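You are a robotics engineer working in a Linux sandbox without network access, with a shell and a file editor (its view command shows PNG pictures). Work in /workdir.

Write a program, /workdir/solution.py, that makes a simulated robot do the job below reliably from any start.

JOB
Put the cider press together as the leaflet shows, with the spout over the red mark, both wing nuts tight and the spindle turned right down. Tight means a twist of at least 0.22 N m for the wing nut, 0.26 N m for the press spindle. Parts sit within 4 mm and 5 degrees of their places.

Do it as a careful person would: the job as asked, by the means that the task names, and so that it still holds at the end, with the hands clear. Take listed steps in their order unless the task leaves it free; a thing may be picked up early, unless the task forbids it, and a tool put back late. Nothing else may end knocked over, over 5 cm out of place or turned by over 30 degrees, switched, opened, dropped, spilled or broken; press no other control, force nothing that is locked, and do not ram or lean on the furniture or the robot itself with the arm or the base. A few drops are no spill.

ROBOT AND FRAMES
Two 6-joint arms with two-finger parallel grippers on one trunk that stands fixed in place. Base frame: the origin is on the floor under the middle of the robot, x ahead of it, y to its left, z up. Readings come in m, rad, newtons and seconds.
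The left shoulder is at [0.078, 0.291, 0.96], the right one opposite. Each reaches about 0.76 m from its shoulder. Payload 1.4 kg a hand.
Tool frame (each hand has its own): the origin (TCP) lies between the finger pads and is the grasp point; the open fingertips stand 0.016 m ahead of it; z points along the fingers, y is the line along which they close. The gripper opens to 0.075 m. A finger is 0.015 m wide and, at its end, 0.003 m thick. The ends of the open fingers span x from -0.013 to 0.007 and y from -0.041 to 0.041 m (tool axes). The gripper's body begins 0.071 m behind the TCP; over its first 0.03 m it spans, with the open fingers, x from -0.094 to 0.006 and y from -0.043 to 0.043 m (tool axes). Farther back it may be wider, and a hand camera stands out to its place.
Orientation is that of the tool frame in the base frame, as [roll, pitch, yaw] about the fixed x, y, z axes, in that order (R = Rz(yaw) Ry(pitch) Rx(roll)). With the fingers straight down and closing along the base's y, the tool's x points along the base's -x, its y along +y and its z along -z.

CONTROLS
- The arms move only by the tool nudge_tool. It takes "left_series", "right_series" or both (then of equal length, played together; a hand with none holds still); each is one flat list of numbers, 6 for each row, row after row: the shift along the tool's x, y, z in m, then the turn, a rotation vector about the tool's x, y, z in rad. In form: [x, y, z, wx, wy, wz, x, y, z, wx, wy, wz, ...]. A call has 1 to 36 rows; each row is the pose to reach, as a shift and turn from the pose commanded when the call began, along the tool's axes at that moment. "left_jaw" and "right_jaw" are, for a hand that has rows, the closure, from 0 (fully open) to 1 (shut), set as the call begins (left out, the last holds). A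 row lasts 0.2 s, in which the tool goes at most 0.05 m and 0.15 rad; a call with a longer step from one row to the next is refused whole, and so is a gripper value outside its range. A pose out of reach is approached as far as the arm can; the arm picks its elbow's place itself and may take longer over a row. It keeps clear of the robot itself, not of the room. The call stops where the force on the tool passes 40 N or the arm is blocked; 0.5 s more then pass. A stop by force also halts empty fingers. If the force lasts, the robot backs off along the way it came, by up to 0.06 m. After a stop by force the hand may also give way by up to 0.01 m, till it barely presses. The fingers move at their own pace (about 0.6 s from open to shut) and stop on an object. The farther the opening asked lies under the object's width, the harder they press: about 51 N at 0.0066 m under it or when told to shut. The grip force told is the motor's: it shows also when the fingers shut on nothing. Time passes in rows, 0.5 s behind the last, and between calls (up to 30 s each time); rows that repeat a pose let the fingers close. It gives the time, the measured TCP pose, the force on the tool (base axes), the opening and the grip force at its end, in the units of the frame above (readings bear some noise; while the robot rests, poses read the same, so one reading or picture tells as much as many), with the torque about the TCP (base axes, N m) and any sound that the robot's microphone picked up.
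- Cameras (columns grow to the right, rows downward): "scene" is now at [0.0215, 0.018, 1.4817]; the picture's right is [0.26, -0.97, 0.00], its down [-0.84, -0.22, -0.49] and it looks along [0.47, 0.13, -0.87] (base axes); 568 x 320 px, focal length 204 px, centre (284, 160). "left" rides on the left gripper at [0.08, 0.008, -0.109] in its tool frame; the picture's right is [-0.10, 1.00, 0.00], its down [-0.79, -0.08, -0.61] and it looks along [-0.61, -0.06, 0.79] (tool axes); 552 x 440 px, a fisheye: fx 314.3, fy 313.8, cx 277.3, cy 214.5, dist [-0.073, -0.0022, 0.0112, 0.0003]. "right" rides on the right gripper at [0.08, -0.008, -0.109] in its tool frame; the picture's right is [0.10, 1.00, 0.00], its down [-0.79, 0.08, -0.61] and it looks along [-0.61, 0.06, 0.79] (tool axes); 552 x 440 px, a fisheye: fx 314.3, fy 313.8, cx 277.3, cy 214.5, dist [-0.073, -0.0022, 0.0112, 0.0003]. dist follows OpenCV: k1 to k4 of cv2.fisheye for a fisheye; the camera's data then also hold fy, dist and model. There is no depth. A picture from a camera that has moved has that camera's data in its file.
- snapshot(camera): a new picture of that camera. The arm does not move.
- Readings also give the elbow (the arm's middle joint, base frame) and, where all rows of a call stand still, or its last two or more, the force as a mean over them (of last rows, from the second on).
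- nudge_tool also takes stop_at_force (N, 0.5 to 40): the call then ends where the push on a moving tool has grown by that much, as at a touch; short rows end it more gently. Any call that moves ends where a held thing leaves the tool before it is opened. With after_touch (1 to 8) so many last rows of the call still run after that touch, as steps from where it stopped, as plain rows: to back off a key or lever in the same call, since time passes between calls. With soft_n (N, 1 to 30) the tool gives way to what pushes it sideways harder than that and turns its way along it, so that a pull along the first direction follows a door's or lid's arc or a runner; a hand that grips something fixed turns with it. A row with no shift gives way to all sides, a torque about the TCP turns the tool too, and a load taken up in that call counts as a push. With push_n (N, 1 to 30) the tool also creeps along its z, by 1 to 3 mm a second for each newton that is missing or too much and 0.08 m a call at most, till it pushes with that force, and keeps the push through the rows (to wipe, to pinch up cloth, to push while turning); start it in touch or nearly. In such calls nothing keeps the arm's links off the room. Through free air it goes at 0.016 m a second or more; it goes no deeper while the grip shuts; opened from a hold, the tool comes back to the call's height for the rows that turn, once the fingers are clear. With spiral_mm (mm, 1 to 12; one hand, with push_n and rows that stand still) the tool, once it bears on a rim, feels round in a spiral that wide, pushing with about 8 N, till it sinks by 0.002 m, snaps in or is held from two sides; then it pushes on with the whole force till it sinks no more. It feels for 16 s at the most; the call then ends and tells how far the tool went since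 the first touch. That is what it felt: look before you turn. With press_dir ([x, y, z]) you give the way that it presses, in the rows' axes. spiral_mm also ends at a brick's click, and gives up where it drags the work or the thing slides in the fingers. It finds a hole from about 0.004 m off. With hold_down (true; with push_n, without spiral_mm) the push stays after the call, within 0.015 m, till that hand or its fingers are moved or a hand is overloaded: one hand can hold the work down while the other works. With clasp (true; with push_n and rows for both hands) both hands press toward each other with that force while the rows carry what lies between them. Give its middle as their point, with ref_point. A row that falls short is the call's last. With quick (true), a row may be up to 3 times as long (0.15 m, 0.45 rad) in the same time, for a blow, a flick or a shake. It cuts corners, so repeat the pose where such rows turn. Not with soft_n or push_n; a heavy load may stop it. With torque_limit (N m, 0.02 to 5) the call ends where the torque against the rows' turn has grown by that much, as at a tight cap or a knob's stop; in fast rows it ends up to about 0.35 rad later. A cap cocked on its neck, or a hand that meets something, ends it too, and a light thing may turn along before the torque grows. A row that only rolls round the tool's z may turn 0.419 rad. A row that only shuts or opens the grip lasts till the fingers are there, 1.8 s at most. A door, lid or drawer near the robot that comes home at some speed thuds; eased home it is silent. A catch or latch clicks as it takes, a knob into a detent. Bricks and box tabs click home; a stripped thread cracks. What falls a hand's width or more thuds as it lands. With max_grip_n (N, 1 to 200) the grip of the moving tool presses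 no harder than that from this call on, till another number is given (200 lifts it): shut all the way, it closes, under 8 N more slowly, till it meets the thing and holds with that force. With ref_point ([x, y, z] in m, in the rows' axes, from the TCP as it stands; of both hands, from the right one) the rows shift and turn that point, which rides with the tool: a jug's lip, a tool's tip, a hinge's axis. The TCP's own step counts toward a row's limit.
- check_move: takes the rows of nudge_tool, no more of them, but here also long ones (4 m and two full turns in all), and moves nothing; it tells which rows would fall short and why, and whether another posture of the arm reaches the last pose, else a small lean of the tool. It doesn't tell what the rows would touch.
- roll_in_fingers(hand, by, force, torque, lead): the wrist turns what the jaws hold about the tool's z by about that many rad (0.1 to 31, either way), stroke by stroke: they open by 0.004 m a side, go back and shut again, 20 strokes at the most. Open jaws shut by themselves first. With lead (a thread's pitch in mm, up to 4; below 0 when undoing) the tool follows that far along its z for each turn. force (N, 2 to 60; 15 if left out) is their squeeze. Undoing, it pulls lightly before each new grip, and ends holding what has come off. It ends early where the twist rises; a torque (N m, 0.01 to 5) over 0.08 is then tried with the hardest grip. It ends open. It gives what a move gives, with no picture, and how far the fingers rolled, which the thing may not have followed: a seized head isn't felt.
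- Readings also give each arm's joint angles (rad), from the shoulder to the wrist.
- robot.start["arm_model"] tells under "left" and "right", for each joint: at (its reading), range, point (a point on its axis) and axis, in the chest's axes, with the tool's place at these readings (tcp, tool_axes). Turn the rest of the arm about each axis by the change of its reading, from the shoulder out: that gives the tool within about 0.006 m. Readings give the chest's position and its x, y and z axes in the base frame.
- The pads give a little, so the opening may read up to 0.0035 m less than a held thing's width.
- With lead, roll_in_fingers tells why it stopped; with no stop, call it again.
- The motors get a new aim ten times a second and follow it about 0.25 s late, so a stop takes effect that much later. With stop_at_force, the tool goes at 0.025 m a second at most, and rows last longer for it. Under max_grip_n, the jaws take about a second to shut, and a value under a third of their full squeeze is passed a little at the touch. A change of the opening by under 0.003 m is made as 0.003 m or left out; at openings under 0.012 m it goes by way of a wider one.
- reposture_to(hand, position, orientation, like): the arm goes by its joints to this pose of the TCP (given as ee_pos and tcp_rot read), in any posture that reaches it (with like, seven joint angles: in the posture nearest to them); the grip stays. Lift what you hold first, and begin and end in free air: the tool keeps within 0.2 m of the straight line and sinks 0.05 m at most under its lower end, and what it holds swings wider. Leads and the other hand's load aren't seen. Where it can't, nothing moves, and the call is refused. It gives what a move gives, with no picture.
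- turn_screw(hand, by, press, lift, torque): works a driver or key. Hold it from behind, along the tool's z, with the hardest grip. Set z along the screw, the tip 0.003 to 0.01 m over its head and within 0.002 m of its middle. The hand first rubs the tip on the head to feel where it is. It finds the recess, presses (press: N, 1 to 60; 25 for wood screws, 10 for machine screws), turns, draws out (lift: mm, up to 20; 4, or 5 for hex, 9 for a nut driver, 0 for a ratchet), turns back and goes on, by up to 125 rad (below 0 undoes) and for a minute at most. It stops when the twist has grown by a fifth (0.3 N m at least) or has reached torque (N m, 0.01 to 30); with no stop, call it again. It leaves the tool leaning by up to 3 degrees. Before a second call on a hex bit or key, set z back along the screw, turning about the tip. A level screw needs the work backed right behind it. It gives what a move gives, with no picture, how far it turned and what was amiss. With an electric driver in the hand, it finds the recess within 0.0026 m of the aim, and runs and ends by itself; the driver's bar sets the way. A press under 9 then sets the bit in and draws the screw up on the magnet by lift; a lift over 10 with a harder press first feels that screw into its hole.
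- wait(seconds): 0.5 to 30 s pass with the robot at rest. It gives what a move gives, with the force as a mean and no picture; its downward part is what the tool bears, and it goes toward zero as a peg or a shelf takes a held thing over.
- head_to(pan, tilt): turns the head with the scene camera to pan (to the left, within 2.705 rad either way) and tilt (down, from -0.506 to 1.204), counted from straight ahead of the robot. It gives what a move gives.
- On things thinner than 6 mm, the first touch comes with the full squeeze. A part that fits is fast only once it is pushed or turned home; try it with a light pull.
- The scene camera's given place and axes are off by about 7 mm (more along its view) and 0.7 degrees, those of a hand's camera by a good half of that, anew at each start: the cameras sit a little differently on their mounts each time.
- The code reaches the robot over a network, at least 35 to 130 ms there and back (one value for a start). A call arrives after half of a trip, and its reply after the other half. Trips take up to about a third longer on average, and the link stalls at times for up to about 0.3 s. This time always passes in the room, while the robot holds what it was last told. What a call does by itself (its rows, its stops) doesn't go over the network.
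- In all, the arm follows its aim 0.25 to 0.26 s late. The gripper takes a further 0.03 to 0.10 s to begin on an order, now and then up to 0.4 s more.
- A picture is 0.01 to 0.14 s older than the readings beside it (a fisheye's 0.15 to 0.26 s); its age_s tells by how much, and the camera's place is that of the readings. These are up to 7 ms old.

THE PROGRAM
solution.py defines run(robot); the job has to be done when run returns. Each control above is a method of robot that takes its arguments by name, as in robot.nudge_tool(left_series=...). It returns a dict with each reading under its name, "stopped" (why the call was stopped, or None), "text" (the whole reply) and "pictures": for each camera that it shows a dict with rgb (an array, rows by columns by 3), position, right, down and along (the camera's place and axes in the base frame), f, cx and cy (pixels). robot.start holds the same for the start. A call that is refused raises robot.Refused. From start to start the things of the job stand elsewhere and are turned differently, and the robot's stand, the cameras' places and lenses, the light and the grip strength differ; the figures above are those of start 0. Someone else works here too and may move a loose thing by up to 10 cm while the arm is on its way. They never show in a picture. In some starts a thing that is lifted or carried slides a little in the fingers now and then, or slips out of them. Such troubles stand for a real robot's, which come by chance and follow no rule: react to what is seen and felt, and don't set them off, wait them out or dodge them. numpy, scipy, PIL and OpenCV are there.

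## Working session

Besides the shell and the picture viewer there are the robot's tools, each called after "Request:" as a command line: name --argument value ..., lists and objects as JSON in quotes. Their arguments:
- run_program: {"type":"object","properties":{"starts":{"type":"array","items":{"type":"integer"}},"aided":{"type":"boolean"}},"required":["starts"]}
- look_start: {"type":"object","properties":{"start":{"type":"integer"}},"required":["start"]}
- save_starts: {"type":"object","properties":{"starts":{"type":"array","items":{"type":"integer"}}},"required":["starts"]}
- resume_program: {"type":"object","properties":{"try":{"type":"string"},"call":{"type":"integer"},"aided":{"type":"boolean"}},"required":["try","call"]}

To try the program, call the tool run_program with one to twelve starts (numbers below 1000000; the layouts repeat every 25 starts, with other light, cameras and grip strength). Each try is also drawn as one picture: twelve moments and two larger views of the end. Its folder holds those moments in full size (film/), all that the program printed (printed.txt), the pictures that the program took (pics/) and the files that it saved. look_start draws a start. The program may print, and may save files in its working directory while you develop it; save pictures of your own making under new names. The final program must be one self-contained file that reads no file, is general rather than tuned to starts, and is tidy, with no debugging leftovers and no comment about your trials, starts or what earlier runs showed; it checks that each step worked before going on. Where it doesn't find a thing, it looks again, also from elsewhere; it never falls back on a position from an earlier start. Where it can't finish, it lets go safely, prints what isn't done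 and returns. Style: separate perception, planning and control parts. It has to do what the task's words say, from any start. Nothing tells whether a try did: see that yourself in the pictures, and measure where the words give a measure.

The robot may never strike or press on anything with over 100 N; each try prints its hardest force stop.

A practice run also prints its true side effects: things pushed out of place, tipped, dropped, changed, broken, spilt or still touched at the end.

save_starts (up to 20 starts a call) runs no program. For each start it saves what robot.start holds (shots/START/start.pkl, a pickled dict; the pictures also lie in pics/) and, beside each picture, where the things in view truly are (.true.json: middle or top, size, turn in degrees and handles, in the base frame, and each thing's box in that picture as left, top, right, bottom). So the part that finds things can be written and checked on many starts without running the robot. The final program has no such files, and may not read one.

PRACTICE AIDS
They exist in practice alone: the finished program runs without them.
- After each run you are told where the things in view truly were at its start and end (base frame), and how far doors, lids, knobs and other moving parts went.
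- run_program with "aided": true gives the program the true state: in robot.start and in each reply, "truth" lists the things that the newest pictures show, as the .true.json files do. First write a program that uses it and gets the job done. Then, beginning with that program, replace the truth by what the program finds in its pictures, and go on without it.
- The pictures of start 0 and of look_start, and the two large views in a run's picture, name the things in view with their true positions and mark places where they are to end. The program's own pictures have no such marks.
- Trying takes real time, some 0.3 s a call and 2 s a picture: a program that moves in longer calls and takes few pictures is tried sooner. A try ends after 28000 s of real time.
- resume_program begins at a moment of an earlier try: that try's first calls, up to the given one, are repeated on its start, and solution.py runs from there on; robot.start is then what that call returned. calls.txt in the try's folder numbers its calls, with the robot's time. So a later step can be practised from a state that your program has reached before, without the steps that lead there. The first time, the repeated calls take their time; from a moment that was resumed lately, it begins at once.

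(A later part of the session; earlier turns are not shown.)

```bash
cd /workdir && cat src/10_models.py
```

```text
# ======================================================================== models
# Each part has its origin in the middle of its underside, with z up.

BASE_TOP, ROD_X, SHOULDER, ROD_TOP = 0.026, 0.102, 0.182, 0.208
PAN_FLOOR, PAN_RIM, PAN_TOP = 0.004, 0.0763, 0.024
BASKET_RIM, PULP, BASKET_TOP = 0.051, 0.072, 0.090
RIB_Y, BOARD_TOP = 0.020, 0.032
RECESS, BLOCK_TOP, PAD_TOP, BEAM_TOP = 0.016, 0.022, 0.022, 0.018
HUB_FOOT, BAR_Z, SPINDLE_TOP = 0.058, 0.071, 0.082


def frame_shape():
    """The rods stand on the x axis; the red mark is at the -y edge."""
    S = Shape(0.004)
    S.box(0.25, 0.1756, 0, BASE_TOP - 0.0008)
    S.spacing = 0.002
    for s in (-1, 1):
        at = shift(s * ROD_X)
        S.prism([(0.0122 * np.cos(a), 0.0122 * np.sin(a)) for a in np.arange(6) * np.pi / 3], BASE_TOP, 0.030, at)
        S.cylinder(0.0068, 0.030, SHOULDER, at, ends=(False, True))
        S.cylinder(0.004, SHOULDER, ROD_TOP - 0.0014, at, ends=(False, True))
        for t in (-1, 1):
            S.cylinder(0.0042, BASE_TOP, BASE_TOP + 0.0045, shift(s * 0.0592, t * 0.0592), ends=(False, True))
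        S.line((s * 0.016, -0.0878, BASE_TOP), (s * 0.016, -0.0726, BASE_TOP), EZ)
    S.line((-0.016, -0.0726, BASE_TOP), (0.016, -0.0726, BASE_TOP), EZ)
    return S


def pan_shape():
    """The spout points along -y."""
    S = Shape(0.005)
    S.cylinder(0.0778, 0, PAN_TOP, bore=0.0747)
    S.cylinder(0.0747, 0, PAN_FLOOR, ends=(False, False), outline=False)
    S.circle(0.0747, PAN_FLOOR, 0, -1)
    S.spacing = 0.0015
    for a in np.pi / 4 + np.arange(4) * np.pi / 2:
        S.box(0.0072, 0.008, PAN_FLOOR, 0.0112, turn(EZ, a) @ shift(0.0614))
    S.cylinder(0.0063, 0.078, 0.110, shift(z=0.0085) @ turn(EX, np.pi / 2), ends=(False, True))
    return S


def basket_shape():
    S = Shape(0.004)
    S.cylinder(0.0545, 0, BASKET_TOP - 0.0004, bore=0.0473)
    S.cylinder(0.0473, 0, PULP, ends=(False, False), outline=False)
    S.circle(0.0473, PULP - 0.002, 0, -1)
    for z0, z1 in ((0.0127, 0.0217), (0.059, 0.068)):
        S.cylinder(0.0561, z0, z1, bore=0.0545)
    return S


def board_shape():
    """The origin is the middle of the whole round; the board lies on the +y side of it."""
    S = Shape(0.002)
    radius, gap, top = 0.0452, 0.0012, 0.0137
    a0 = np.arcsin(gap / radius)
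    x = radius * np.cos(a0)
    S.prism([(radius * np.cos(a), radius * np.sin(a)) for a in np.linspace(a0, np.pi - a0, 13)], 0, top, edges=False)
    for z, s in ((0, -1), (top, 1)):
        S.circle(radius, z, s, 1, span=(a0, np.pi - a0))
        S.line((-x, gap, z), (x, gap, z), s * EZ, -EY)
        S.line((s * x, gap, 0), (s * x, gap, top), s * EX, -EY)
    S.box(0.0557, 0.0116, top, BOARD_TOP - 0.0003, shift(0, RIB_Y))
    return S


def block_shape():
    S = Shape(0.002)
    S.box(0.0438, 0.0718, 0, BLOCK_TOP - 0.0003)
    S.circle(0.0163, BLOCK_TOP - 0.0003)
    return S


def pad_shape():
    S = Shape(0.0015)
    S.cylinder(0.0148, 0.0022, 0.0197)
    S.circle(0.0129, PAD_TOP)
    return S


def beam_shape():
    S = Shape(0.004)
    S.box(0.24, 0.0317, 0, BEAM_TOP - 0.0003)
    S.spacing = 0.0015
    for x, radius in ((-ROD_X, 0.0045), (ROD_X, 0.0045), (0, 0.0117), (0, 0.0072)):
        S.circle(radius, BEAM_TOP - 0.0003, at=shift(x))
    return S


def nut_shape():
    """The wings lie along x."""
    S = Shape(0.001)
    S.cylinder(0.0089, 0, 0.0098)
    S.circle(0.0041, 0.0098)
    wing = [(0.0062, 0.002), (0.0089, 0.002), (0.0199, 0.0112), (0.0199, 0.0198), (0.012, 0.0198), (0.0062, 0.0098)]
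    for s in (-1, 1):
        S.prism([(s * x, z) for x, z in wing], -0.0025, 0.0025, turn(EX, np.pi / 2))
    return S


def spindle_shape():
    """The origin is the tip; the bar lies along x."""
    S = Shape(0.0015)
    S.cylinder(0.0067, 0.001, HUB_FOOT, ends=(True, False))
    S.spacing = 0.001
    S.cylinder(0.0128, HUB_FOOT, SPINDLE_TOP - 0.0018)
    S.circle(0.0108, SPINDLE_TOP)
    S.spacing = 0.0015
    for s in (-1, 1):
        S.cylinder(0.0045, 0.013, 0.038, shift(z=BAR_Z) @ turn(EY, s * np.pi / 2), ends=(False, True))
    return S


def rest_shape():
    S = Shape(0.003)
    S.box(0.09, 0.06, 0, 0.0338)
    S.circle(0.0074, 0.0338)
    return S


def leaflet_shape():
    """The origin is the middle of the sheet's foot; the sheet leans back along +y."""
    S = Shape(0.008)
    corners = np.array([(-0.21, 0, 0.002), (0.21, 0, 0.002), (0.21, 0.154, 0.265), (-0.21, 0.154, 0.265)])
    for a, b in zip(corners, np.roll(corners, 1, 0)):
        S.line(a, b, unit(np.array([0, -0.265, 0.154])))
    S.hull(np.vstack([corners, [(-0.21, 0.193, 0), (0.21, 0.193, 0)]]), edges=False)
    return S


def platform_shape():
    """The plate that carries the robot's arms, with their feet and the mast, in the base frame."""
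    S = Shape(0.008)
    front, side, top = 0.166, 0.445, 0.845
    S.box(0.4, 2 * side, TABLE, top, shift(front - 0.2), edges=False)
    S.cylinder(0.05, top, 1.35, shift(-0.03), ends=(False, False), outline=False)
    S.line((front, -side, top), (front, side, top), EZ)
    S.spacing = 0.002
    for s in (-1, 1):
        S.line((0.11, s * side, top), (front, s * side, top), EZ)
        S.cylinder(0.065, top, 1.05, shift(0.06, s * 0.3), ends=(False, False), outline=False)
    return S


SHAPES = {kind: make().finish() for kind, make in dict(
    frame=frame_shape, pan=pan_shape, basket=basket_shape, board=board_shape, block=block_shape, pad=pad_shape,
    beam=beam_shape, nut=nut_shape, spindle=spindle_shape, rest=rest_shape, leaflet=leaflet_shape,
    platform=platform_shape).items()}
ORDER = ("pan", "basket", "board", "block", "pad", "beam", "nut", "spindle")      # as in the leaflet
STACK, VESSELS = ORDER[:5], ORDER[:2]

# The colours that a part shows at some of its points.
PAINT = dict(
    frame=[("red", [(x, -0.08, BASE_TOP) for x in (-0.008, 0, 0.008)]),
           ("wood", [(x, y, BASE_TOP) for x in (-0.1, 0.1) for y in (-0.06, -0.04, 0.04, 0.06)])],
    pan=[("grey", [(x, y, PAN_FLOOR) for x in (-0.03, 0.03) for y in (-0.03, 0.03)])],
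    basket=[("wood", [(x, y, PULP) for x in (-0.02, 0.02) for y in (-0.02, 0.02)])],
    board=[("wood", [(x, y, 0.01) for x in (-0.02, 0, 0.02) for y in (0.01, 0.03)])],
    block=[("wood", [(x, y, 0.011) for x in (-0.012, 0.012) for y in (-0.025, 0, 0.025)])],
    pad=[("grey", [(x, y, 0.011) for x in (-0.006, 0.006) for y in (-0.006, 0.006)])],
    beam=[("red", [(x, 0, 0.009) for x in (-0.08, -0.06, -0.04, 0.04, 0.06, 0.08)])],
    nut=[("grey", [(-0.015, 0, 0.014), (-0.007, 0, 0.006), (0, 0, 0.005), (0.007, 0, 0.006), (0.015, 0, 0.014)])],
    spindle=[("red", [(x, y, BAR_Z) for x in (-0.004, 0.004) for y in (-0.004, 0.004)])],
    rest=[("wood", [(x, y, 0.025) for x in (-0.03, 0.03) for y in (-0.015, 0.015)])],
    leaflet=[("grey", [(x, 0.154 * t, 0.265 * t) for x in np.linspace(-0.2, 0.2, 9) for t in (0.1, 0.5, 0.9)])])

# The share of its edges that a picture shows of a part that is clearly there.
CLEARLY = dict(frame=0.52, pan=0.42, basket=0.48, board=0.57, block=0.62, pad=0.58, beam=0.6, nut=0.42, spindle=0.42,
               rest=0.62, leaflet=0.6)

# How a part may come to lie on the table, other than upright: turned by so many degrees about its x or its y.
TIPPED = dict(basket=[(90, 0)], board=[(90, 0), (126, 0), (180, 0), (-137, 0)], block=[(90, 0), (0, 90)], pad=[(90, 0)],
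              beam=[(90, 0)], nut=[(90, 0), (122.5, 0), (180, 0)], spindle=[(84, 0)])


def lies_of(kind, share=1.0):
    """The poses of a part on the plane z = 0, with its middle over the origin: upright, then tipped by that share."""
    shape, turns = SHAPES[kind], [(x, y, 0) for x, y in [(0, 0)] + TIPPED.get(kind, [])]
    return np.array([shift(*-apply(T, shape.middle)[:2], -min(apply(T, shape.samples[:, 0])[:, 2].min(), 0)) @ T
                     for T in pose(rotation(share * DEG * np.array(turns)))])


def round_pinches(count, radius, z, width):
    axes = [np.array([np.cos(a), np.sin(a), 0]) for a in np.arange(count) * (2 if radius else 1) * np.pi / count]
    return [(radius * axis + z * EZ, axis, width, 0) for axis in axes]


# Where a part can be pinched: the point, the line along which the fingers close, the width, and a penalty.
# A LOOSE pinch doesn't hold the part true enough to fit it, and a WEAK one only serves to drag it.
LOOSE, WEAK = 2.0, 5.0
PINCHES = dict(
    pan=round_pinches(24, PAN_RIM, 0.016, 0.003),
    basket=round_pinches(20, BASKET_RIM, 0.082, 0.007),
    board=[((x, RIB_Y, 0.024), EY, 0.012, 15 * abs(x)) for x in (-0.018, -0.009, 0, 0.009, 0.018)]
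    + [((0, RIB_Y, 0.026), EX, 0.056, 1.0), ((0, 0.023, 0.006), EY, 0.044, LOOSE)]
    + [((x, y, 0.007), EZ, 0.014, LOOSE) for x, y in ((-0.012, 0.007), (0.012, 0.007), (-0.012, 0.036), (0.012, 0.036))],
    block=[((0, y, 0.012), EX, 0.044, 15 * abs(y)) for y in (-0.02, -0.01, 0, 0.01, 0.02)]
    + [((0, y, 0.014), EX, 0.044, LOOSE) for y in (-0.028, 0.028)]
    + [((x, y, 0.011), EZ, 0.022, LOOSE) for x in (-0.01, 0.01) for y in (-0.024, 0.024)],
    pad=round_pinches(12, 0, 0.016, 0.03),
    beam=[((x, 0, 0.009), EY, 0.032, 20 * abs(x) if abs(x) < 0.05 else WEAK) for x in np.arange(-7, 8) * 0.015]
    + [((0.02, y, 0.009), EZ, 0.018, LOOSE) for y in (-0.006, 0.006)],
    nut=[((0, 0, 0.0055), rotation(a * EZ) @ EY, 0.018, abs(a)) for a in np.arange(-2, 3) * 0.25]
    + [((0, 0, 0.015), EX, 0.04, 0.2)] + [((0, y, 0.012), EX, 0.04, LOOSE) for y in (-0.002, 0.002)],
    spindle=[((0, 0, SPINDLE_TOP - 0.009), EY, 0.026, 0.3)]
    + [((0, 0, z), rotation(a * EZ) @ EX, 0.014, 0.6 - 8 * z if z > 0.02 else WEAK)
       for z in (0.008, 0.018, 0.028, 0.038, 0.048) for a in np.arange(-3, 4) * 0.2]
    + [((x, 0, BAR_Z), rotation(a * EX) @ EZ, 0.009, LOOSE) for x in (-0.028, 0.028) for a in np.arange(-3, 4) * 0.2])

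# How a screw is turned: the pitch, the height over the table at which it is home, and the pinches across its axis,
# each with the fingers' yaw, the height of their lowest corner, how far above that they bear, and the width.
Thread = namedtuple("Thread", "pitch home twists")
THREADS = dict(
    nut=Thread(0.00125, SHOULDER + BEAM_TOP, [(np.pi / 2, 0.009, 0.0065, 0.04)]
               + [(yaw, 0.0035, 0.0045, 0.018) for yaw in np.arange(-2, 3) * 0.17]),
    spindle=Thread(0.005, 0.172, [(yaw, 0.071, 0.006, 0.026) for yaw in np.arange(-3, 4) * 0.17]))

OPEN = 0.075
EYE = (0.08, 0, -0.109)     # about where the camera sits, in the tool's axes
PAD_CORNERS = np.array([(-0.0314, 0, -0.018), (-0.0139, 0, 0.008), (-0.0052, 0, 0.016), (0.0053, 0, 0.016), (0.0053, 0, -0.018)])


def finger_outline(side, eye):
    """The open fingers as the hand's camera sees them."""
    S = Shape(0.0015)
    inner = list(PAD_CORNERS[:4]) + [(0.0053, 0.0027, 0.016)]
    for finger, thickness in ((-1, (0.0066, 0.0128, 0.0215, 0.0252)), (1, (0.007, 0.0133, 0.022, 0.0268))):
        outer = [(0.0032, y, z) for y, z in zip(thickness, (0, -0.02, -0.04, -0.052))]
        points = (np.array(inner + outer) + OPEN / 2 * EY) * [1, finger if side == "right" else -finger, 1]
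            S.line(a, b, unit(eye - a))
    return S.finish()


def gripper_shape(opening):
    S = Shape(0.01)
    waist = [(-0.02, 0, 0), (0.0055, 0, 0), (0.004, 0.007, 0), (-0.02, 0.005, 0)]
    tip = [(x, y, 0.016) for x in (-0.0052, 0.0053) for y in (0, 0.003)] + [(-0.0139, 0, 0.008)]
    root = [(-0.07, 0, -0.065), (0.006, 0, -0.065), (0.004, 0.023, -0.04), (0.004, 0.029, -0.065), (-0.07, 0.027, -0.065)]
    for s, points in itertools.product((-1, 1), (waist + tip, waist + root)):
        S.hull((np.array(points) + opening / 2 * EY) * [1, s, 1], edges=False)
    S.box(0.1, 0.13, -0.2, -0.055, shift(-0.044), edges=False)
    return S


def hand_balls():
    """Balls that fill the shut hand: x, y, z in the tool's axes, radius, and the share of the opening that adds to y."""
    finger = [(0.0138, 0.0022, (-0.004, 0.003)), (0.007, 0.003, (-0.011, -0.004, 0.003)),
              (-0.003, 0.004, (-0.018, -0.008, 0.002)), (-0.014, 0.006, (-0.024, -0.012, 0)),
              (-0.028, 0.009, (-0.032, -0.017, -0.003)), (-0.044, 0.012, (-0.047, -0.026, -0.006)),
              (-0.058, 0.014, (-0.064, -0.036, -0.008)), (-0.072, 0.016, (-0.088, -0.05, -0.008))]
    balls = [(x, s * r, z, r, s / 2) for z, r, xs in finger for x in xs for s in (-1, 1)]
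    balls += [(x, y, -0.092, 0.02, 0) for x in (-0.08, -0.044, -0.008) for y in (-0.032, 0, 0.032)]
    balls += [(-0.083, 0, -0.108, 0.024, 0), (-0.044, 0, -0.125, 0.035, 0), (-0.044, 0, -0.166, 0.04, 0)]
    balls += [(x, 0, -0.128, 0.014, 0) for x in (0.005, 0.03, 0.055)] + [(0.088, 0, -0.12, 0.025, 0)]
    return np.array(balls)


HAND_BALLS = hand_balls()


class Kinematics:
    """One arm: the ideal chain of its readings, and the true one, whose faults are learnt from pictures."""

    LOW = np.array([-2.583, -1.536, 0.035, -1.536, 0.035, -2.059])
    HIGH = np.array([3.019, 2.059, 3.054, 1.536, 3.107, 2.059])
    MASSES = ((1, 1.47, (0, 0, 0.13)), (2, 0.98, (-0.05, 0, 0.12)), (3, 0.47, (0, 0, 0.055)),
              (4, 0.4, (0, 0, 0)), (5, 0.6, (0.01, 0, 0.07)))
    # joint offsets, joint sag per N m, place of the base, place of the tool, and the slack in the joints
    FAULT_SPREAD = np.r_[0.015, 0.02, 0.025, 0.035, 0.035, 0.045, 0, 0.002, 0.003, 0.01, 0.015, 0.01,
                         [0.004] * 3, 0.012, 0.02, 0.005, [0.0012] * 3, [0.005] * 3,
                         0.002, 0.0015, 0.002, 0.003, 0.0035, 0.004]
    SLACK = slice(24, 30)

    def __init__(self, side):
        self.sign = 1 if side == "left" else -1
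        self.base = np.array([0.06, 0.3 * self.sign, 0.96])
        self.axes = np.array([-self.sign * EZ, EY, EY, EY, -self.sign * EX, -self.sign * EZ])
        self.faults = np.zeros(len(self.FAULT_SPREAD))

    def chain(self, q):
        """The six links' frames and the tool's."""
        angles = np.asarray(q) - [0, 0, 0, 0, np.pi / 2, 0]
        steps = (self.base, (0.02, 0, 0), (0, 0, 0.264), (-0.06, 0, 0.245), (0, 0, 0.0739), (0, 0, 0))
        frames = [np.eye(4)]
        for i, step in enumerate(steps):
            frames.append(frames[-1] @ pose(rotation(angles[..., i, None] * self.axes[i]), step))
        return frames[1:] + [frames[-1] @ shift(0.044, 0, 0.1663)]

    def gravity(self, q):
        frames = self.chain(q)
        weights = [(k, -9.81 * mass * EZ, (frames[k] @ np.r_[centre, 1])[..., :3]) for k, mass, centre in self.MASSES]
        return np.stack([(frames[j][..., :3, :3] @ self.axes[j] * sum(
            np.cross(centre - frames[j][..., :3, 3], force) for k, force, centre in weights if k >= j)).sum(-1)
            for j in range(6)], -1)

    def true_chain(self, q, faults=None):
        f = self.faults if faults is None else faults
        stand = pose(p=self.base) @ from_twist(f[..., 12:18]) @ pose(p=-self.base)
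        frames = self.chain(q + f[..., :6] + f[..., 6:12] * self.gravity(q) + f[..., self.SLACK])
        return [stand @ F for F in frames[:-1]] + [stand @ frames[-1] @ from_twist(f[..., 18:24])]

    def balls(self, q, opening):
        """Centres and radii of balls that fill the hand, the wrist and the forearm, and the tool's pose."""
        frames = self.true_chain(q)
        hand = HAND_BALLS[:, :3] + np.multiply.outer(np.multiply.outer(opening, HAND_BALLS[:, 4]), EY)
        wrist = [(0, 0, 0), (-0.05, 0, 0.03), (-0.062, 0, 0.074)]
        forearm = [(-0.06, 0, z) for z in (0.02, 0.08, 0.14, 0.2)]
        centres = [apply(frames[6], hand), apply(frames[3], wrist), apply(frames[2], forearm)]
        return np.concatenate(centres, -2), np.r_[HAND_BALLS[:, 3], [0.045] * 7], frames[6]

    def ideal_joints(self, T):
        """Joint angles for ideal tool poses, and how far they are from the limits (negative: out of reach)."""
        x, z = T[..., :3, 0], T[..., :3, 2]
        wrist = T[..., :3, 3] - 0.044 * x - 0.1663 * z - self.base
        bearing = np.arctan2(wrist[..., 1], wrist[..., 0])
        out = np.stack([np.cos(bearing), np.sin(bearing), 0 * bearing], -1)
        pitch = wrap(np.arctan2((z * out).sum(-1), z[..., 2]) - 2.6) + 2.6
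        ahead = out * np.cos(pitch)[..., None] - EZ * np.sin(pitch)[..., None]
        u = norm(wrist[..., :2]) - 0.02 - 0.0739 * np.sin(pitch)
        w = wrist[..., 2] - 0.0739 * np.cos(pitch)
        upper, fore = 0.264, np.hypot(0.245, 0.06)
        stretch = (u * u + w * w - upper ** 2 - fore ** 2) / (2 * upper * fore)
        bend = np.arccos(np.clip(stretch, -1, 1))
        shoulder = np.arctan2(u, w) - np.arctan2(fore * np.sin(bend), upper + fore * np.cos(bend))
        elbow = bend + np.arctan2(0.06, 0.245)
        q = np.stack([-self.sign * bearing, shoulder, elbow, pitch - shoulder - elbow,
                      np.arccos(np.clip(-self.sign * (z * np.cross(EZ, out)).sum(-1), -1, 1)),
                      -self.sign * np.arctan2((np.cross(ahead, x) * z).sum(-1), (ahead * x).sum(-1))], -1)
        return q, np.minimum(np.minimum(q - self.LOW, self.HIGH - q).min(-1), 3 * (0.99 - stretch))

    def overhead(self, x, y, z, yaw=None):
        """The tool at that point, as nearly fingers down as the arm gets it there, its camera looking along yaw."""
        bearing = np.arctan2(y - self.base[1], x - self.base[0])
        roll = 0 if yaw is None else yaw - bearing
        T = upright(x, y, z, bearing) @ turn(EY, -np.arange(90) * DEG) @ turn(EZ, roll) @ turn(EY, np.pi)
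        return T[np.argmax(self.joints(T, 1)[1] > 0.1)]

    def joints(self, T, rounds=3):
        """Joint readings at which the tool truly has these poses, and their distance from the limits."""
        aim = T
        for _ in range(rounds):
            q, _ = self.ideal_joints(aim)
            aim = T @ inv(self.true_chain(q)[-1]) @ self.chain(q)[-1]
        return self.ideal_joints(aim)
```

```bash
cd /workdir && cat src/30_planning.py
```

```text
# ======================================================================== planning

Grasp = namedtuple("Grasp", "pose width opening cost")      # the pose is the tool's, in the part's axes
Move = namedtuple("Move", "side grasp goal final")
Haul = namedtuple("Haul", "side grasp way")                 # the way is a series of motions from where the part lies
HOVER = 0.015                                               # how far above its way in a carried part arrives
LIFT = 0.03                                                 # how far a part is raised before it is carried
HOP = 0.048                                                 # how far a hauled part is raised to pass over others
GOOD = 3.0                                                  # a move that costs less is taken without a search for relays
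STEP = 10 * DEG                                             # strokes are planned in such steps
LEANS = np.r_[-65:-10:5, -10:10:2.5, 10:36:5] * DEG          # how the hand may lean at a screw
CLEAR = 0.02                                                # how far the fingers rise to get clear of a screw
BACK = 0.04                                                 # how far the hand comes and goes along its fingers
CREEP = 2.2 * DEG                                           # the block is laid so far clockwise, as it creeps back
HIGH = 1.06                                                 # at this height the hand is above everything
WALL = 0.675                                                # the room is known to be free up to this y


def select(grasps, index):
    return Grasp(*(np.asarray(field)[index] for field in grasps))


def hand_room(shape, tools, opening):
    """How far the hand is from a shape, for tool poses in the shape's axes."""
    centres = apply(tools, HAND_BALLS[:, :3] + np.multiply.outer(np.multiply.outer(opening, HAND_BALLS[:, 4]), EY))
    return (shape.distance(centres.reshape(-1, 3)).reshape(centres.shape[:-1]) - HAND_BALLS[:, 3]).min(-1)


@functools.cache
def pinches_of(kind):
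    """One grasp for each pinch and each way round of the fingers, with the TCP at the pinch."""
    found = []
    for (point, axis, width, cost), sign in itertools.product(PINCHES[kind], (1, -1)):
        y, z = sign * axis, EX if abs(axis[2]) > 0.5 else EZ
        found.append((pose(np.stack([np.cross(y, z), y, z], 1), point), width, width, cost))
    return Grasp(*map(np.array, zip(*found)))


def varied(pinches, swing, depth, gape, tilt=0.0, twist=0.0):
    """Grasps that come from that side, end that far behind the pinch, open that much wider, and are that much askew."""
    skew = np.hypot(tilt, twist)
    tools = pinches.pose @ turn(EY, swing) @ turn(EX, tilt) @ turn(EZ, twist) @ shift(0.0005, 0, -depth)
    return Grasp(tools, pinches.width, np.minimum(pinches.width + gape + 0.03 * skew, OPEN),
                 pinches.cost + 50 * depth + 40 * (0.016 - gape) + 2 * skew)


@functools.cache
def grasps_of(kind, below=LOOSE):
    """The grasps at a kind's better pinches, from every side. For fitting it, the camera has to look down on it."""
    pinches, shape = pinches_of(kind), SHAPES[kind]
    index, swing, depth = map(np.array, zip(*itertools.product(
        np.flatnonzero(pinches.cost < below), np.arange(48) * np.pi / 24, (0.012, 0.0095, 0.007, 0.003))))
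    grasps = varied(select(pinches, index), swing, depth, 0.016)
    for back, gape, room in ((0, 0.002, -0.0005), (0, 0.016, 0.0015), (0.01, 0.016, 0.0015), (0.02, 0.016, 0.0015)):
        grasps = select(grasps, hand_room(shape, grasps.pose @ shift(z=-back), grasps.width + gape) > room)
    return select(grasps, (apply(grasps.pose, [EYE])[:, 0, 2] > 2 * shape.middle[2] + 0.018) | (below > LOOSE))


def fingertips(lean, low, bearing):
    """The tool leaning about y, with the pads' lowest corner at that height and the part that bears on the z axis."""
    T = turn(EY, np.pi + lean)
    rim = apply(T, np.linspace(PAD_CORNERS[:-1], PAD_CORNERS[1:], 60).reshape(-1, 3))
    chord = rim[rim[:, 2] < rim[:, 2].min() + bearing, 0]
    return shift(-(chord.min() + chord.max()) / 2, 0, low - rim[:, 2].min()) @ T


@functools.cache
def twists_of(kind):
    """All grasps by which a screw can be turned."""
    return Grasp(*map(np.array, zip(*[
        (turn(EZ, yaw + flip) @ fingertips(lean, low, bearing), width, width + 0.016, abs(wrap(yaw, np.pi / 2)) - 20 * width)
        for yaw, low, bearing, width in THREADS[kind].twists for flip in (0, np.pi) for lean in LEANS])))


def plumb(T):
    return upright(*T[:3, 3], yaw_of(T))


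def level_move(A, B):
    """The level shift and the turn about the vertical that lead from one pose toward another."""
    return upright(*B[:2, 3], A[2, 3], yaw_of(B)) @ inv(plumb(A))


def screwed(kind, angle):
    """The motion of a screw that is turned clockwise by that angle, in its own axes."""
    return shift(z=-THREADS[kind].pitch * np.asarray(angle) / (2 * np.pi)) @ turn(EZ, -angle)


def seats(world, body, creep=CREEP):
    """The poses that a part may have in the press, and from how far above them its way is narrow."""
    frame = world["frame"].pose

    def on(base, height, count):
        return upright(*base[:2, 3], TABLE + height, yaw_of(frame) + np.arange(count) * 2 * np.pi / count)

    twins = [other.pose for other in world.all(body.kind) if other.fitted and other is not body]
    floor = BASE_TOP + PAN_FLOOR
    if body.kind == "pan":
        return on(frame, BASE_TOP, 1), 0.008
    if body.kind == "basket":
        return on(frame, floor, 20), 0.008
    if body.kind == "board":
        poses = on((frame + world["basket"].pose) / 2, floor + PULP, 2) @ shift(y=0.0004)
        return (poses[gap(poses, twins[0])[1] > np.pi / 2] if twins else poses), BASKET_TOP - PULP
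    if body.kind == "block":
        return on(frame, floor + PULP + BOARD_TOP, 2) @ turn(EZ, -creep), 0.0
    if body.kind == "pad":
        return on(world["block"].pose, floor + PULP + BOARD_TOP + RECESS, 24), BLOCK_TOP - RECESS
    if body.kind == "beam":
        return on(frame, SHOULDER, 2), ROD_TOP - SHOULDER
    if body.kind == "spindle":
        return on(world["beam"].pose, SHOULDER + BEAM_TOP - 0.004, 24), 0.004
    rods = [frame @ shift(x) for x in (-ROD_X, ROD_X)]
    return np.vstack([on(rod, ROD_TOP - 0.001, 24) for rod in rods
                      if all(norm((rod - twin)[:2, 3]) > 0.05 for twin in twins)]), 0.001


def nearest_seat(world, body, creep=0.0):
    """The seat that the body is nearest to; one that may have any yaw has the body's."""
    poses = seats(world, body, creep)[0]
    distance, angle = gap(poses, body.pose)
    seat = poses[(distance + 0.01 * angle).argmin()]
    return upright(*seat[:3, 3], yaw_of(body.pose)) if len(poses) > 2 else seat


def held_as(body, grasp, count=1):
    """The grasp as the body now sits in the hand, as a list."""
    return Grasp(*(np.array([field] * count) for field in grasp._replace(pose=inv(body.pose))))


class Planner:
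    """Finds grasps, resting places and free ways, from what the world model holds."""

    def __init__(self, world):
        self.world = world
        self.rng = np.random.default_rng(0)
        self.shunned = []       # tool poses at which a step went wrong

    @contextlib.contextmanager
    def at_turn_of(self, body):
        """Makes the world look as it will when all the parts before this one are in the press."""
        parts = self.world.parts()
        earlier = {other: other.pose for other in parts[:parts.index(body)] if not other.fitted}
        try:
            for other in earlier:
                other.pose, other.fitted = seats(self.world, other)[0][0], True
            yield
        finally:
            for other, T in earlier.items():
                other.pose, other.fitted = T, False

    # ---- room

    def room(self, X, without=(), side=None, sight=0.08, floor=TABLE):
        """How far each point is from the table, the things, the robot and the other arm; exact up to sight."""
        flat = X.reshape(-1, 3)
        unseen = max([2 * body.shape.middle[2] for body in self.world.bodies if body.pose is None], default=0)
        least = np.minimum(flat[:, 2] - floor - unseen, WALL - flat[:, 1])
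        sight = np.broadcast_to(sight, X.shape[:-1]).ravel()
        for body in self.world.known():
            if body not in without:
                T = self.world.place_of(body)
                near = norm(flat - apply(T, body.shape.middle)) < body.shape.radius + sight
                if near.any():
                    least[near] = np.minimum(least[near], body.shape.distance(apply(inv(T), flat[near])))
        for other in set(self.world.arms) - {side} if side else ():
            centres, sizes, _ = self.world.arms[other].balls(self.world.joints[other], OPEN)
            for centre, size in zip(centres[sizes > 0.025], sizes[sizes > 0.025]):
                least = np.minimum(least, norm(flat - centre) - size - 0.07)
        return least.reshape(X.shape[:-1])

    def clearance(self, side, q, opening, load=None):
        """How much room the arm has at these joint angles, with the body that it may hold."""
        centres, radii, tool = self.world.arms[side].balls(q, opening)
        radii = radii + 0.03 * norm(centres - tool[..., None, :3, 3])
        least = (self.room(centres, [load], side, radii + 0.02) - radii).min(-1)
        if load:
            least = np.minimum(least, self.room(apply(tool @ load.pose, load.shape.bulk), [load], side, 0.02).min(-1))
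        return least

    def hemmed(self, side, opening):
        """Whether the fingers would meet something if they went to that opening where they are."""
        room = self.clearance(side, np.tile(self.world.joints[side], (8, 1)), np.linspace(self.world.openings[side], opening, 8))
        return room.min() < min(room[0] - 0.0005, 0.001)

    def body_room(self, body, poses):
        """How far the body would be from the other things at each of the poses."""
        points = apply(poses, body.shape.bulk)
        points[..., 2] = np.maximum(points[..., 2], TABLE + 0.012)
        return self.room(points, [body], sight=0.04, floor=0.0).min(-1)

    def judge(self, side, stations, opening, without):
        """For each series of tool poses: how many times the room that it needs the arm has, and what they cost."""
        opening, half = np.broadcast_to(opening, len(stations)), len(stations) // 2
        if stations.size > 80000:
            return np.hstack([self.judge(side, stations[part], opening[part], without) for part in np.s_[:half, half:]])
        arm, (ease, cost) = self.world.arms[side], np.full((2, len(stations)), [[-np.inf], [np.inf]])
        left = np.flatnonzero(stations[:, 0, 2, 2] < 0.1)
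        for count in (1, None):
            left = left[arm.ideal_joints(stations[left, :count])[1].min(1) > -0.04] if len(left) else left
        if len(left):
            q, margin = arm.joints(stations[left], 1)
            reached = margin.min(1) > 0.01
            left, q, margin = left[reached], q[reached], margin.min(1)[reached]
        if len(left):
            centres, radii, tools = arm.balls(q, opening[left, None])
            needed = 0.0007 + 0.05 * np.maximum(norm(centres - tools[..., None, :3, 3]) - 0.02, 0)
            free = ((self.room(centres, without, None, radii + 0.03) - radii) / needed).min((1, 2))
            sight_line = np.multiply.outer((0.2, 0.35, 0.5, 0.65), self.world.mounts[side][:3, 3])
            blind = self.room(apply(tools, sight_line), without, None, 0.01).min((1, 2)) < 0.006
            ease[left] = np.minimum(free, margin / 0.06)
            cost[left] = 1 / np.clip(free, 0.1, 5) + 0.03 / margin + 0.4 * (np.pi - tilt_of(tools[:, 0])) ** 2 + 3 * blind
            for T in self.shunned:
                distance, angle = gap(tools[:, 0], T)
                cost[left] += (distance < 0.07) & (angle < 0.4)
        return ease, cost

    def rate(self, side, stations, opening, without, least_ease=1.0):
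        """The cost of each series of tool poses; infinite where one is out of reach or touches something."""
        ease, cost = self.judge(side, stations, opening, without)
        return np.where(ease > least_ease, cost, np.inf)

    # ---- views

    def sight(self, field, cameras, X, hidden=False):
        """How well a hand's camera, with that field of view, sees each point from each of the poses."""
        local = apply(inv(cameras), X)
        steep = np.maximum(cameras[:, 2, 3:] - X[:, 2], 0) / norm(local)
        quality = field.shows(field.project(local)) * np.minimum(0.33 / norm(local), 1) ** 2 * steep
        for row, camera in zip(quality, cameras) if hidden else ():
            for body in self.world.known():
                if body.sure:
                    back, open_to_view = inv(self.world.place_of(body)), np.flatnonzero(row)
                    row[open_to_view] *= ~body.shape.hides(apply(back, camera[:3, 3]), apply(back, X[open_to_view]))
        return quality

    def viewpoint(self, side, field, X, weights, taken, lowest):
        """The tool pose from which the points are seen best, away from the camera places taken so far, and its worth."""
        arm = self.world.arms[side]
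        q = self.rng.uniform([-1.1, -0.6, 0.5, -0.8, 0.9, -1.9], [1.0, 1.1, 2.5, 1.4, 2.2, 1.9], (4000, 6))
        tools = arm.true_chain(q)[-1]
        cameras = tools @ self.world.mounts[side]
        good = (tools[:, 2, 3] > lowest) & (tools[:, 2, 3] < 1.12) & (cameras[:, 2, 2] < -0.3) & (tools[:, 0, 3] > 0.2)
        for place in taken:
            good &= norm(cameras[:, :3, 3] - place) > 0.1
        good = np.flatnonzero(good)
        good = good[self.clearance(side, q[good], OPEN) > 0.018]
        good = good[np.argsort(-self.sight(field, cameras[good], X) @ weights)[:25]]
        worth = self.sight(field, cameras[good], X, hidden=True) @ weights
        return (worth.max(), side, tools[good[worth.argmax()]]) if len(good) else (-1, side, None)

    # ---- grasps and moves

    def rate_grasps(self, side, body, grasps, poses, rise=LIFT, least_ease=1.0):
        """For each pose of the body and each grasp, the cost of taking it up there or of setting it down."""
        tools = (poses[:, None] @ grasps.pose).reshape(-1, 4, 4)
        stations = np.stack([tools, shift(z=rise) @ tools, tools @ shift(z=-BACK / 2), tools @ shift(z=-BACK)], 1)
        cost = self.rate(side, stations, np.tile(grasps.opening, len(poses)), [body], least_ease)
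        return cost.reshape(len(poses), len(grasps.pose))

    def shortlist(self, grasps, cost, count):
        """Good grasps, spread over all that work, and their costs."""
        order = np.argsort(cost + self.rng.uniform(0, 0.7, len(cost)))[:count]
        order = order[np.isfinite(cost[order])]
        return select(grasps, order), cost[order]

    def best_move(self, body, picks, poses, rise):
        """The cheapest way to bring the body to each of the poses: its cost, and the move."""
        costs, moves = np.full(len(poses), np.inf), [None] * len(poses)
< truncated lines 272-275 >
...es[i] = total[i].min(), Move(side, select(grasps, total[i].argmin()), poses[i], False)
        return costs, moves

    def on_table(self, body, poses):
        """Whether the body would lie on a part of the table that is surely there."""
        points = apply(poses, body.shape.bulk)[..., :2]
        return np.all([(points @ edge[:2]).max(-1) + edge[2] < 0 for edge in self.world.table()], 0)

    def free_spots(self, body, count, lies=None):
        """Poses in which the body would lie clear of everything."""
        if lies is None:
            lies = lies_of(body.kind)[:None if body.kind == "spindle" or tipped(self.world.place_of(body)) else 1]
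        lies = np.vstack([lies, lies[tipped(lies) & (body.kind != "board")] @ turn(EZ, np.pi)])
        x, y, yaw = self.rng.uniform([0.24, -0.3, -np.pi], [0.6, 0.5, np.pi], (3000, 3)).T
        poses = upright(x, y, TABLE, yaw) @ self.rng.choice(lies, len(x))
        poses = poses[self.on_table(body, poses)]
        free = np.minimum(self.body_room(body, poses), 0.04)
        order = np.argsort(-free + self.rng.uniform(0, 0.015, len(free)))
        return poses[order[free[order] > 0.012][:count]]

    def higher_lies(self, body, count):
        """Free poses in which a fallen body is more nearly upright, to fall the rest of the way; the best first."""
        lies = np.vstack([lies_of(body.kind, share)[1:] for share in (0, 0.25, 0.45, 0.7, 1)])
        spots = self.free_spots(body, count, lies[tilt_of(lies) < tilt_of(body.pose) - 0.5])
        drops = self.rng.choice([0, 0.012], len(spots))
        return (shift(z=drops) @ spots)[np.argsort(tilt_of(spots) + 40 * drops)]

    def prospects(self, body, spots):
        """For each spot, the cost of taking the body on from there; if nothing will do, the nearer spots cost less."""
        with self.at_turn_of(body):
            grasps, (goals, entry) = grasps_of(body.kind), seats(self.world, body)
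            if body.fallen:
                grasps, goals = grasps_of(body.kind, WEAK), np.vstack([goals, self.higher_lies(body, 30)])
            few = select(grasps, self.rng.permutation(len(grasps.cost))[:12000 // len(goals)])
            onward = {side: self.shortlist(few, self.rate_grasps(side, body, few, goals, entry + HOVER).min(0) + few.cost, 60)
                      for side in self.world.arms}
            cost = self.best_move(body, onward, spots, LIFT)[0]
            if cost.min() > 2 * GOOD and not body.fallen:
                anyhow = dict.fromkeys(self.world.arms, self.shortlist(few, few.cost + GOOD, 150))
                cost = np.minimum(cost, self.best_move(body, anyhow, spots, LIFT)[0])
        middles = apply(spots, body.shape.middle)[:, 0]
        return np.minimum(cost, 20 * (1 + np.min([norm(middles - arm.base) for arm in self.world.arms.values()], 0)))

    def picks(self, body, grasps, rise=LIFT):
        """For each hand, the cost of taking the body up by each of the grasps."""
        return {side: self.rate_grasps(side, body, grasps, body.pose[None], rise)[0] + grasps.cost for side in self.world.arms}

    def transfer(self, body):
        """The next move of the body: straight to a seat, or to a spot from which it gets there. None if there is none."""
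        grasps, (goals, entry) = grasps_of(body.kind), seats(self.world, body)
        here = self.picks(body, grasps, entry + HOVER if body.fitted else LIFT)
        picks = {side: self.shortlist(grasps, cost, 4000 // len(goals)) for side, cost in here.items()}
        costs, moves = self.best_move(body, picks, goals, entry + HOVER)
        best, move = costs.min(), moves[costs.argmin()]
        move = move and move._replace(final=True)
        if best < GOOD or not np.isfinite(list(here.values())).any():
            return move
        spots = self.free_spots(body, 200)
        first, moves = self.best_move(body, {side: self.shortlist(grasps, cost, 60) for side, cost in here.items()}, spots, LIFT)
        usable = np.flatnonzero(np.isfinite(first))
        total = 0.3 * first[usable] + self.prospects(body, spots[usable]) + 0.5 if len(usable) else [np.inf]
        return moves[usable[np.argmin(total)]] if np.min(total) < best else move

    def righting(self, body):
        """The move that leaves a fallen body most nearly upright; None if there is none."""
        grasps, spots = grasps_of(body.kind, WEAK), self.higher_lies(body, 400)
        picks = {side: self.shortlist(grasps, cost, 50) for side, cost in self.picks(body, grasps).items()}
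        costs, moves = self.best_move(body, picks, spots, LIFT)
        return moves[np.argmin(costs + np.linspace(0, 8, len(spots)))] if len(spots) else None

    def best_place(self, body, grasp, poses, rise):
        """Which of the poses suits the body as it now sits in the hand; None if the hand gets it to none."""
        cost = self.rate_grasps(body.hand, body, held_as(body, grasp), poses, rise, 0.2)[:, 0]
        cost += 0.3 * gap(poses, self.world.place_of(body))[1]
        if body.kind in THREADS:
            cost -= 0.3 * self.runs(body.hand, body, held_as(body, grasp, len(poses)), poses, np.pi / 2)[0]
        return cost.argmin() if np.isfinite(cost).any() else None

    # ---- hauls: short ways in a loose grasp, for things that lie badly

    def loose_grasps(self, side, body, least_ease):
        """Grasps, askew ones too, into which the hand comes down from straight above; the best first."""
        pinches, arm, count = pinches_of(body.kind), self.world.arms[side], 80000
        low, high = np.array([(-4, 0.003, 0.009, -0.4, -0.4), (4, 0.013, 0.016, 0.4, 0.4)])
        index, draws = self.rng.integers(len(pinches.cost), size=count), self.rng.uniform(low, high, (count, 5))
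        draws[:, 3:] *= self.rng.random((count, 1))
        tools = body.pose @ varied(select(pinches, index), *draws.T).pose
        best = np.flatnonzero((tools[:, 2, 2] < -0.3) & (arm.ideal_joints(tools)[1] > 0))[:2500]
        for scatter in (0, 0.1, 0.04, 0.02):
            index, draws = index[best], draws[best]
            draws = np.clip(draws + scatter * self.rng.normal(0, [1.2, 0.02, 0.02, 0.8, 0.8], draws.shape), low, high)
            grasps = varied(select(pinches, index), *draws.T)
            if not len(index):
                return grasps
            descent = shift(z=np.linspace(0, LIFT, 5)) @ (body.pose @ grasps.pose)[:, None]
            ease, cost = self.judge(side, descent, grasps.opening, [])
            ease = np.minimum(ease, 2 + hand_room(body.shape, grasps.pose, grasps.opening - 0.006) / 0.0005)
            shut = varied(select(pinches, index), *draws.T[:2], 0.003)
            ease[hand_room(body.shape, shut.pose @ shift(-0.003), shut.opening) < -0.0005] = -np.inf
            order = np.argsort(0.3 * np.minimum(cost + grasps.cost, 20) - np.minimum(ease, 2))
            best = order[:40].repeat(15)
        return select(grasps, order[ease[order] > least_ease][:60])

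    def barred(self, body):
        """Whether the hands will hardly get at the body once its turn has come."""
        with self.at_turn_of(body):
            return not (np.isfinite(list(self.picks(body, grasps_of(body.kind)).values())).any()
                        or any(len(self.loose_grasps(side, body, 1.5).cost) for side in self.world.arms))

    def hauls(self, side, body, least_ease, count=1500):
        """Ways by which a hand can drag the body, or hop it, to a free spot; with the grasps and the costs."""
        grasps = self.loose_grasps(side, body, least_ease)
        if not len(grasps.cost):
            return []
        grasps = select(grasps, self.rng.integers(len(grasps.cost), size=count))
        x, y, yaw = self.rng.uniform([-0.15, -0.15, -1.2], [0.05, 0.15, 1.2], (count, 3)).T[..., None] * np.r_[0, 0:1:9j, 1]
        rise = np.where((grasps.cost < WEAK) & (self.rng.random(count) < 0.6), HOP, 0.002)
        ways = body.level_axes @ upright(x, y, np.outer(rise, np.r_[0, [1] * 9, 0]), yaw) @ inv(body.level_axes)
        tools = ways @ (body.pose @ grasps.pose)[:, None]
        cost = self.rate(side, np.hstack([tools, shift(z=LIFT) @ tools[:, -1:]]), grasps.opening, [body], least_ease)
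        cost += 0.5 * grasps.cost + 5 * np.hypot(x, y)[:, -1] + 0.5 * np.abs(yaw[:, -1])
        good = np.flatnonzero(np.isfinite(cost) & self.on_table(body, ways[:, -1] @ body.pose))[:400]
        room = self.body_room(body, ways[good] @ body.pose) if len(good) else np.zeros((0, 1))
        good = good[(room.min(1) > np.minimum(room[:, 0] - 0.001, 0.004)) & (room[:, -1] > 0.008)][:80]
        return [(Haul(side, select(grasps, i), ways[i]), cost[i]) for i in good]

    def haul(self, body, eases):
        """The haul that leaves the body best placed, at the first of the eases at which there is one; or else None."""
        for least_ease in eases:
            found = [entry for side in self.world.arms for entry in self.hauls(side, body, least_ease)]
            if found:
                hauls, costs = zip(*found)
                ends = np.array([haul.way[-1] for haul in hauls]) @ body.pose
                return hauls[np.argmin(0.5 * np.array(costs) + self.prospects(body, ends))]
        return None

    def handle(self, body):
        """The best hand and loose grasp for shifting a part a little in the press; None if there is none."""
        found = [(side, select(grasps, 0)) for side in self.world.arms
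                 for grasps in [self.loose_grasps(side, body, 1.5)] if len(grasps.cost)]
        return min(found, key=lambda entry: entry[1].cost, default=None)

    # ---- screws

    def runs(self, side, body, grasps, poses, most, least_ease=1.0):
        """For each grasp of a screw at its pose, how far the hand turns it clockwise, and that stroke's cost."""
        steps, total = np.full(len(grasps.pose), -1), np.zeros(len(grasps.pose))
        left = np.arange(len(steps))
        for step in range(int(most / STEP) + 1):
            tools = (poses @ screwed(body.kind, step * STEP) @ grasps.pose)[left]
            cost = self.rate(side, np.stack([tools, shift(z=CLEAR) @ tools], 1), grasps.opening[left], [body], least_ease)
            left, cost = left[np.isfinite(cost)], cost[np.isfinite(cost)]
            steps[left], total[left] = step, total[left] + cost
        return steps * STEP, total / np.maximum(steps + 1, 1) + grasps.cost

    def stroke(self, body, most, busy):
        """The best hand, grasp and angle for turning a screw on; the hand that is already busy there is preferred."""
        grasps, found = twists_of(body.kind), []
        for side in self.world.arms:
            runs, costs = self.runs(side, body, grasps, plumb(body.pose), most)
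            merit = np.where(runs > 0, 2 * np.log(np.maximum(runs, STEP)) - costs + 2 * (side == busy), -np.inf)
            found.append((merit.max(), side, select(grasps, merit.argmax()), runs[merit.argmax()]))
        if max(found)[0] == -np.inf:
            raise Trouble(f"no hand can turn the {body.kind}")
        return max(found)[1:]


class Route:
    """The search for a way of one arm that is clear of everything. A vessel in the hand stays upright."""

    WEIGHTS = np.array([0.55, 0.55, 0.4, 0.28, 0.2, 0.14])      # about how far the hand moves for each joint's turn

    def __init__(self, planner, side, goal, opening):
        self.planner, self.side, self.opening, self.rng = planner, side, opening, planner.rng
        self.arm, self.load = planner.world.arms[side], planner.world.load(side)
        self.level = self.load is not None and self.load.kind in VESSELS
        self.ends = np.array([planner.world.joints[side], goal])
        self.end_room = planner.clearance(side, self.ends, opening, self.load)
        self.end_tools = self.arm.true_chain(self.ends)[-1]
        self.berth = 0.016          # the room that the way keeps, once it is away from its ends

    def _way(self, a, b):
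        """The free beginning of the straight way from a to b, and whether that is all of it."""
        q = np.linspace(a, b, int(100 * np.abs(b - a) @ self.WEIGHTS) + 3)
        tools = self.arm.true_chain(q)[-1]
        distance, angle = gap(tools[:, None], self.end_tools)
        needed = np.minimum((self.end_room - 0.002 + 7 * self.berth * (distance + 0.1 * angle)).min(1), self.berth)
        good = self.planner.clearance(self.side, q, self.opening, self.load) > needed
        if self.level:
            good &= tilt_of(tools @ self.load.pose) < tilt_of(self.end_tools @ self.load.pose).max() + 0.2
        return (q[1:], True) if good[1:].all() else (q[1:max(1, good[1:].argmin() - 1)], False)

    def _waypoints(self, count):
        share = np.clip(self.rng.uniform(-0.6, 1.6, count), 0, 1)[:, None]
        q = self.ends[0] + share * (self.ends[1] - self.ends[0])
        scale = self.rng.uniform(0.1, 1, (count, 1))
        if self.level:
            poses = self.arm.true_chain(q)[-1] @ self.load.pose
            moved = poses[:, :3, 3] + scale * (self.rng.normal(0, 0.08, (count, 3)) + [0, 0, 0.1])
            yaw = yaw_of(poses) + scale[:, 0] ** 2 * self.rng.normal(0, 1.2, count)
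            q, margin = self.arm.joints(upright(*moved.T, yaw) @ inv(self.load.pose), 1)
        else:
            q = q + scale * (self.rng.normal(0, [0.25, 0.25, 0.25, 0.3, 0.25, 0.3], (count, 6)) - [0, 0.2, 0.1, 0, 0, 0])
            margin = self.arm.ideal_joints(self.arm.chain(q)[-1])[1]
        q = q[margin > 0.03]
        return q[self.planner.clearance(self.side, q, self.opening, self.load) > self.berth / 2]

    def _grow(self, tree, target):
        """Extends the nearest path of the tree toward the target."""
        path = min(tree, key=lambda path: np.abs(path[-1] - target) @ self.WEIGHTS)
        way, whole = self._way(path[-1], target)
        if len(way):
            tree.append(np.vstack([path, way]))
        return np.vstack([path, way]), whole

    def _shorten(self, path):
        for _ in range(25):
            i, j = np.sort(np.clip(self.rng.integers(-len(path) // 4, len(path) * 5 // 4, 2), 0, len(path) - 1))
            way, whole = self._way(path[i], path[j])
            if whole and len(way) < j - i:
                path = np.vstack([path[:i + 1], way, path[j + 1:]])
        return path

    def find(self):
        """Closely spaced joint angles from here to the goal. Where no wide way is found, a narrower one will do."""
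        trees = [[self.ends[:1]], [self.ends[1:]]]
        for self.berth, count in ((0.016, 120), (0.01, 300), (0.006, 1500)):
            way, whole = self._way(*self.ends)
            if whole:
                return way
            for i, waypoint in enumerate(self._waypoints(count * (1 + 2 * self.level))):
                one, _ = self._grow(trees[i % 2], waypoint)
                other, whole = self._grow(trees[1 - i % 2], one[-1])
                if whole:
                    path = np.vstack([one, other[-2::-1]])
                    return self._shorten(path[::-1] if i % 2 else path)[1:]
        raise Trouble(f"no free way for the {self.side} arm")
```

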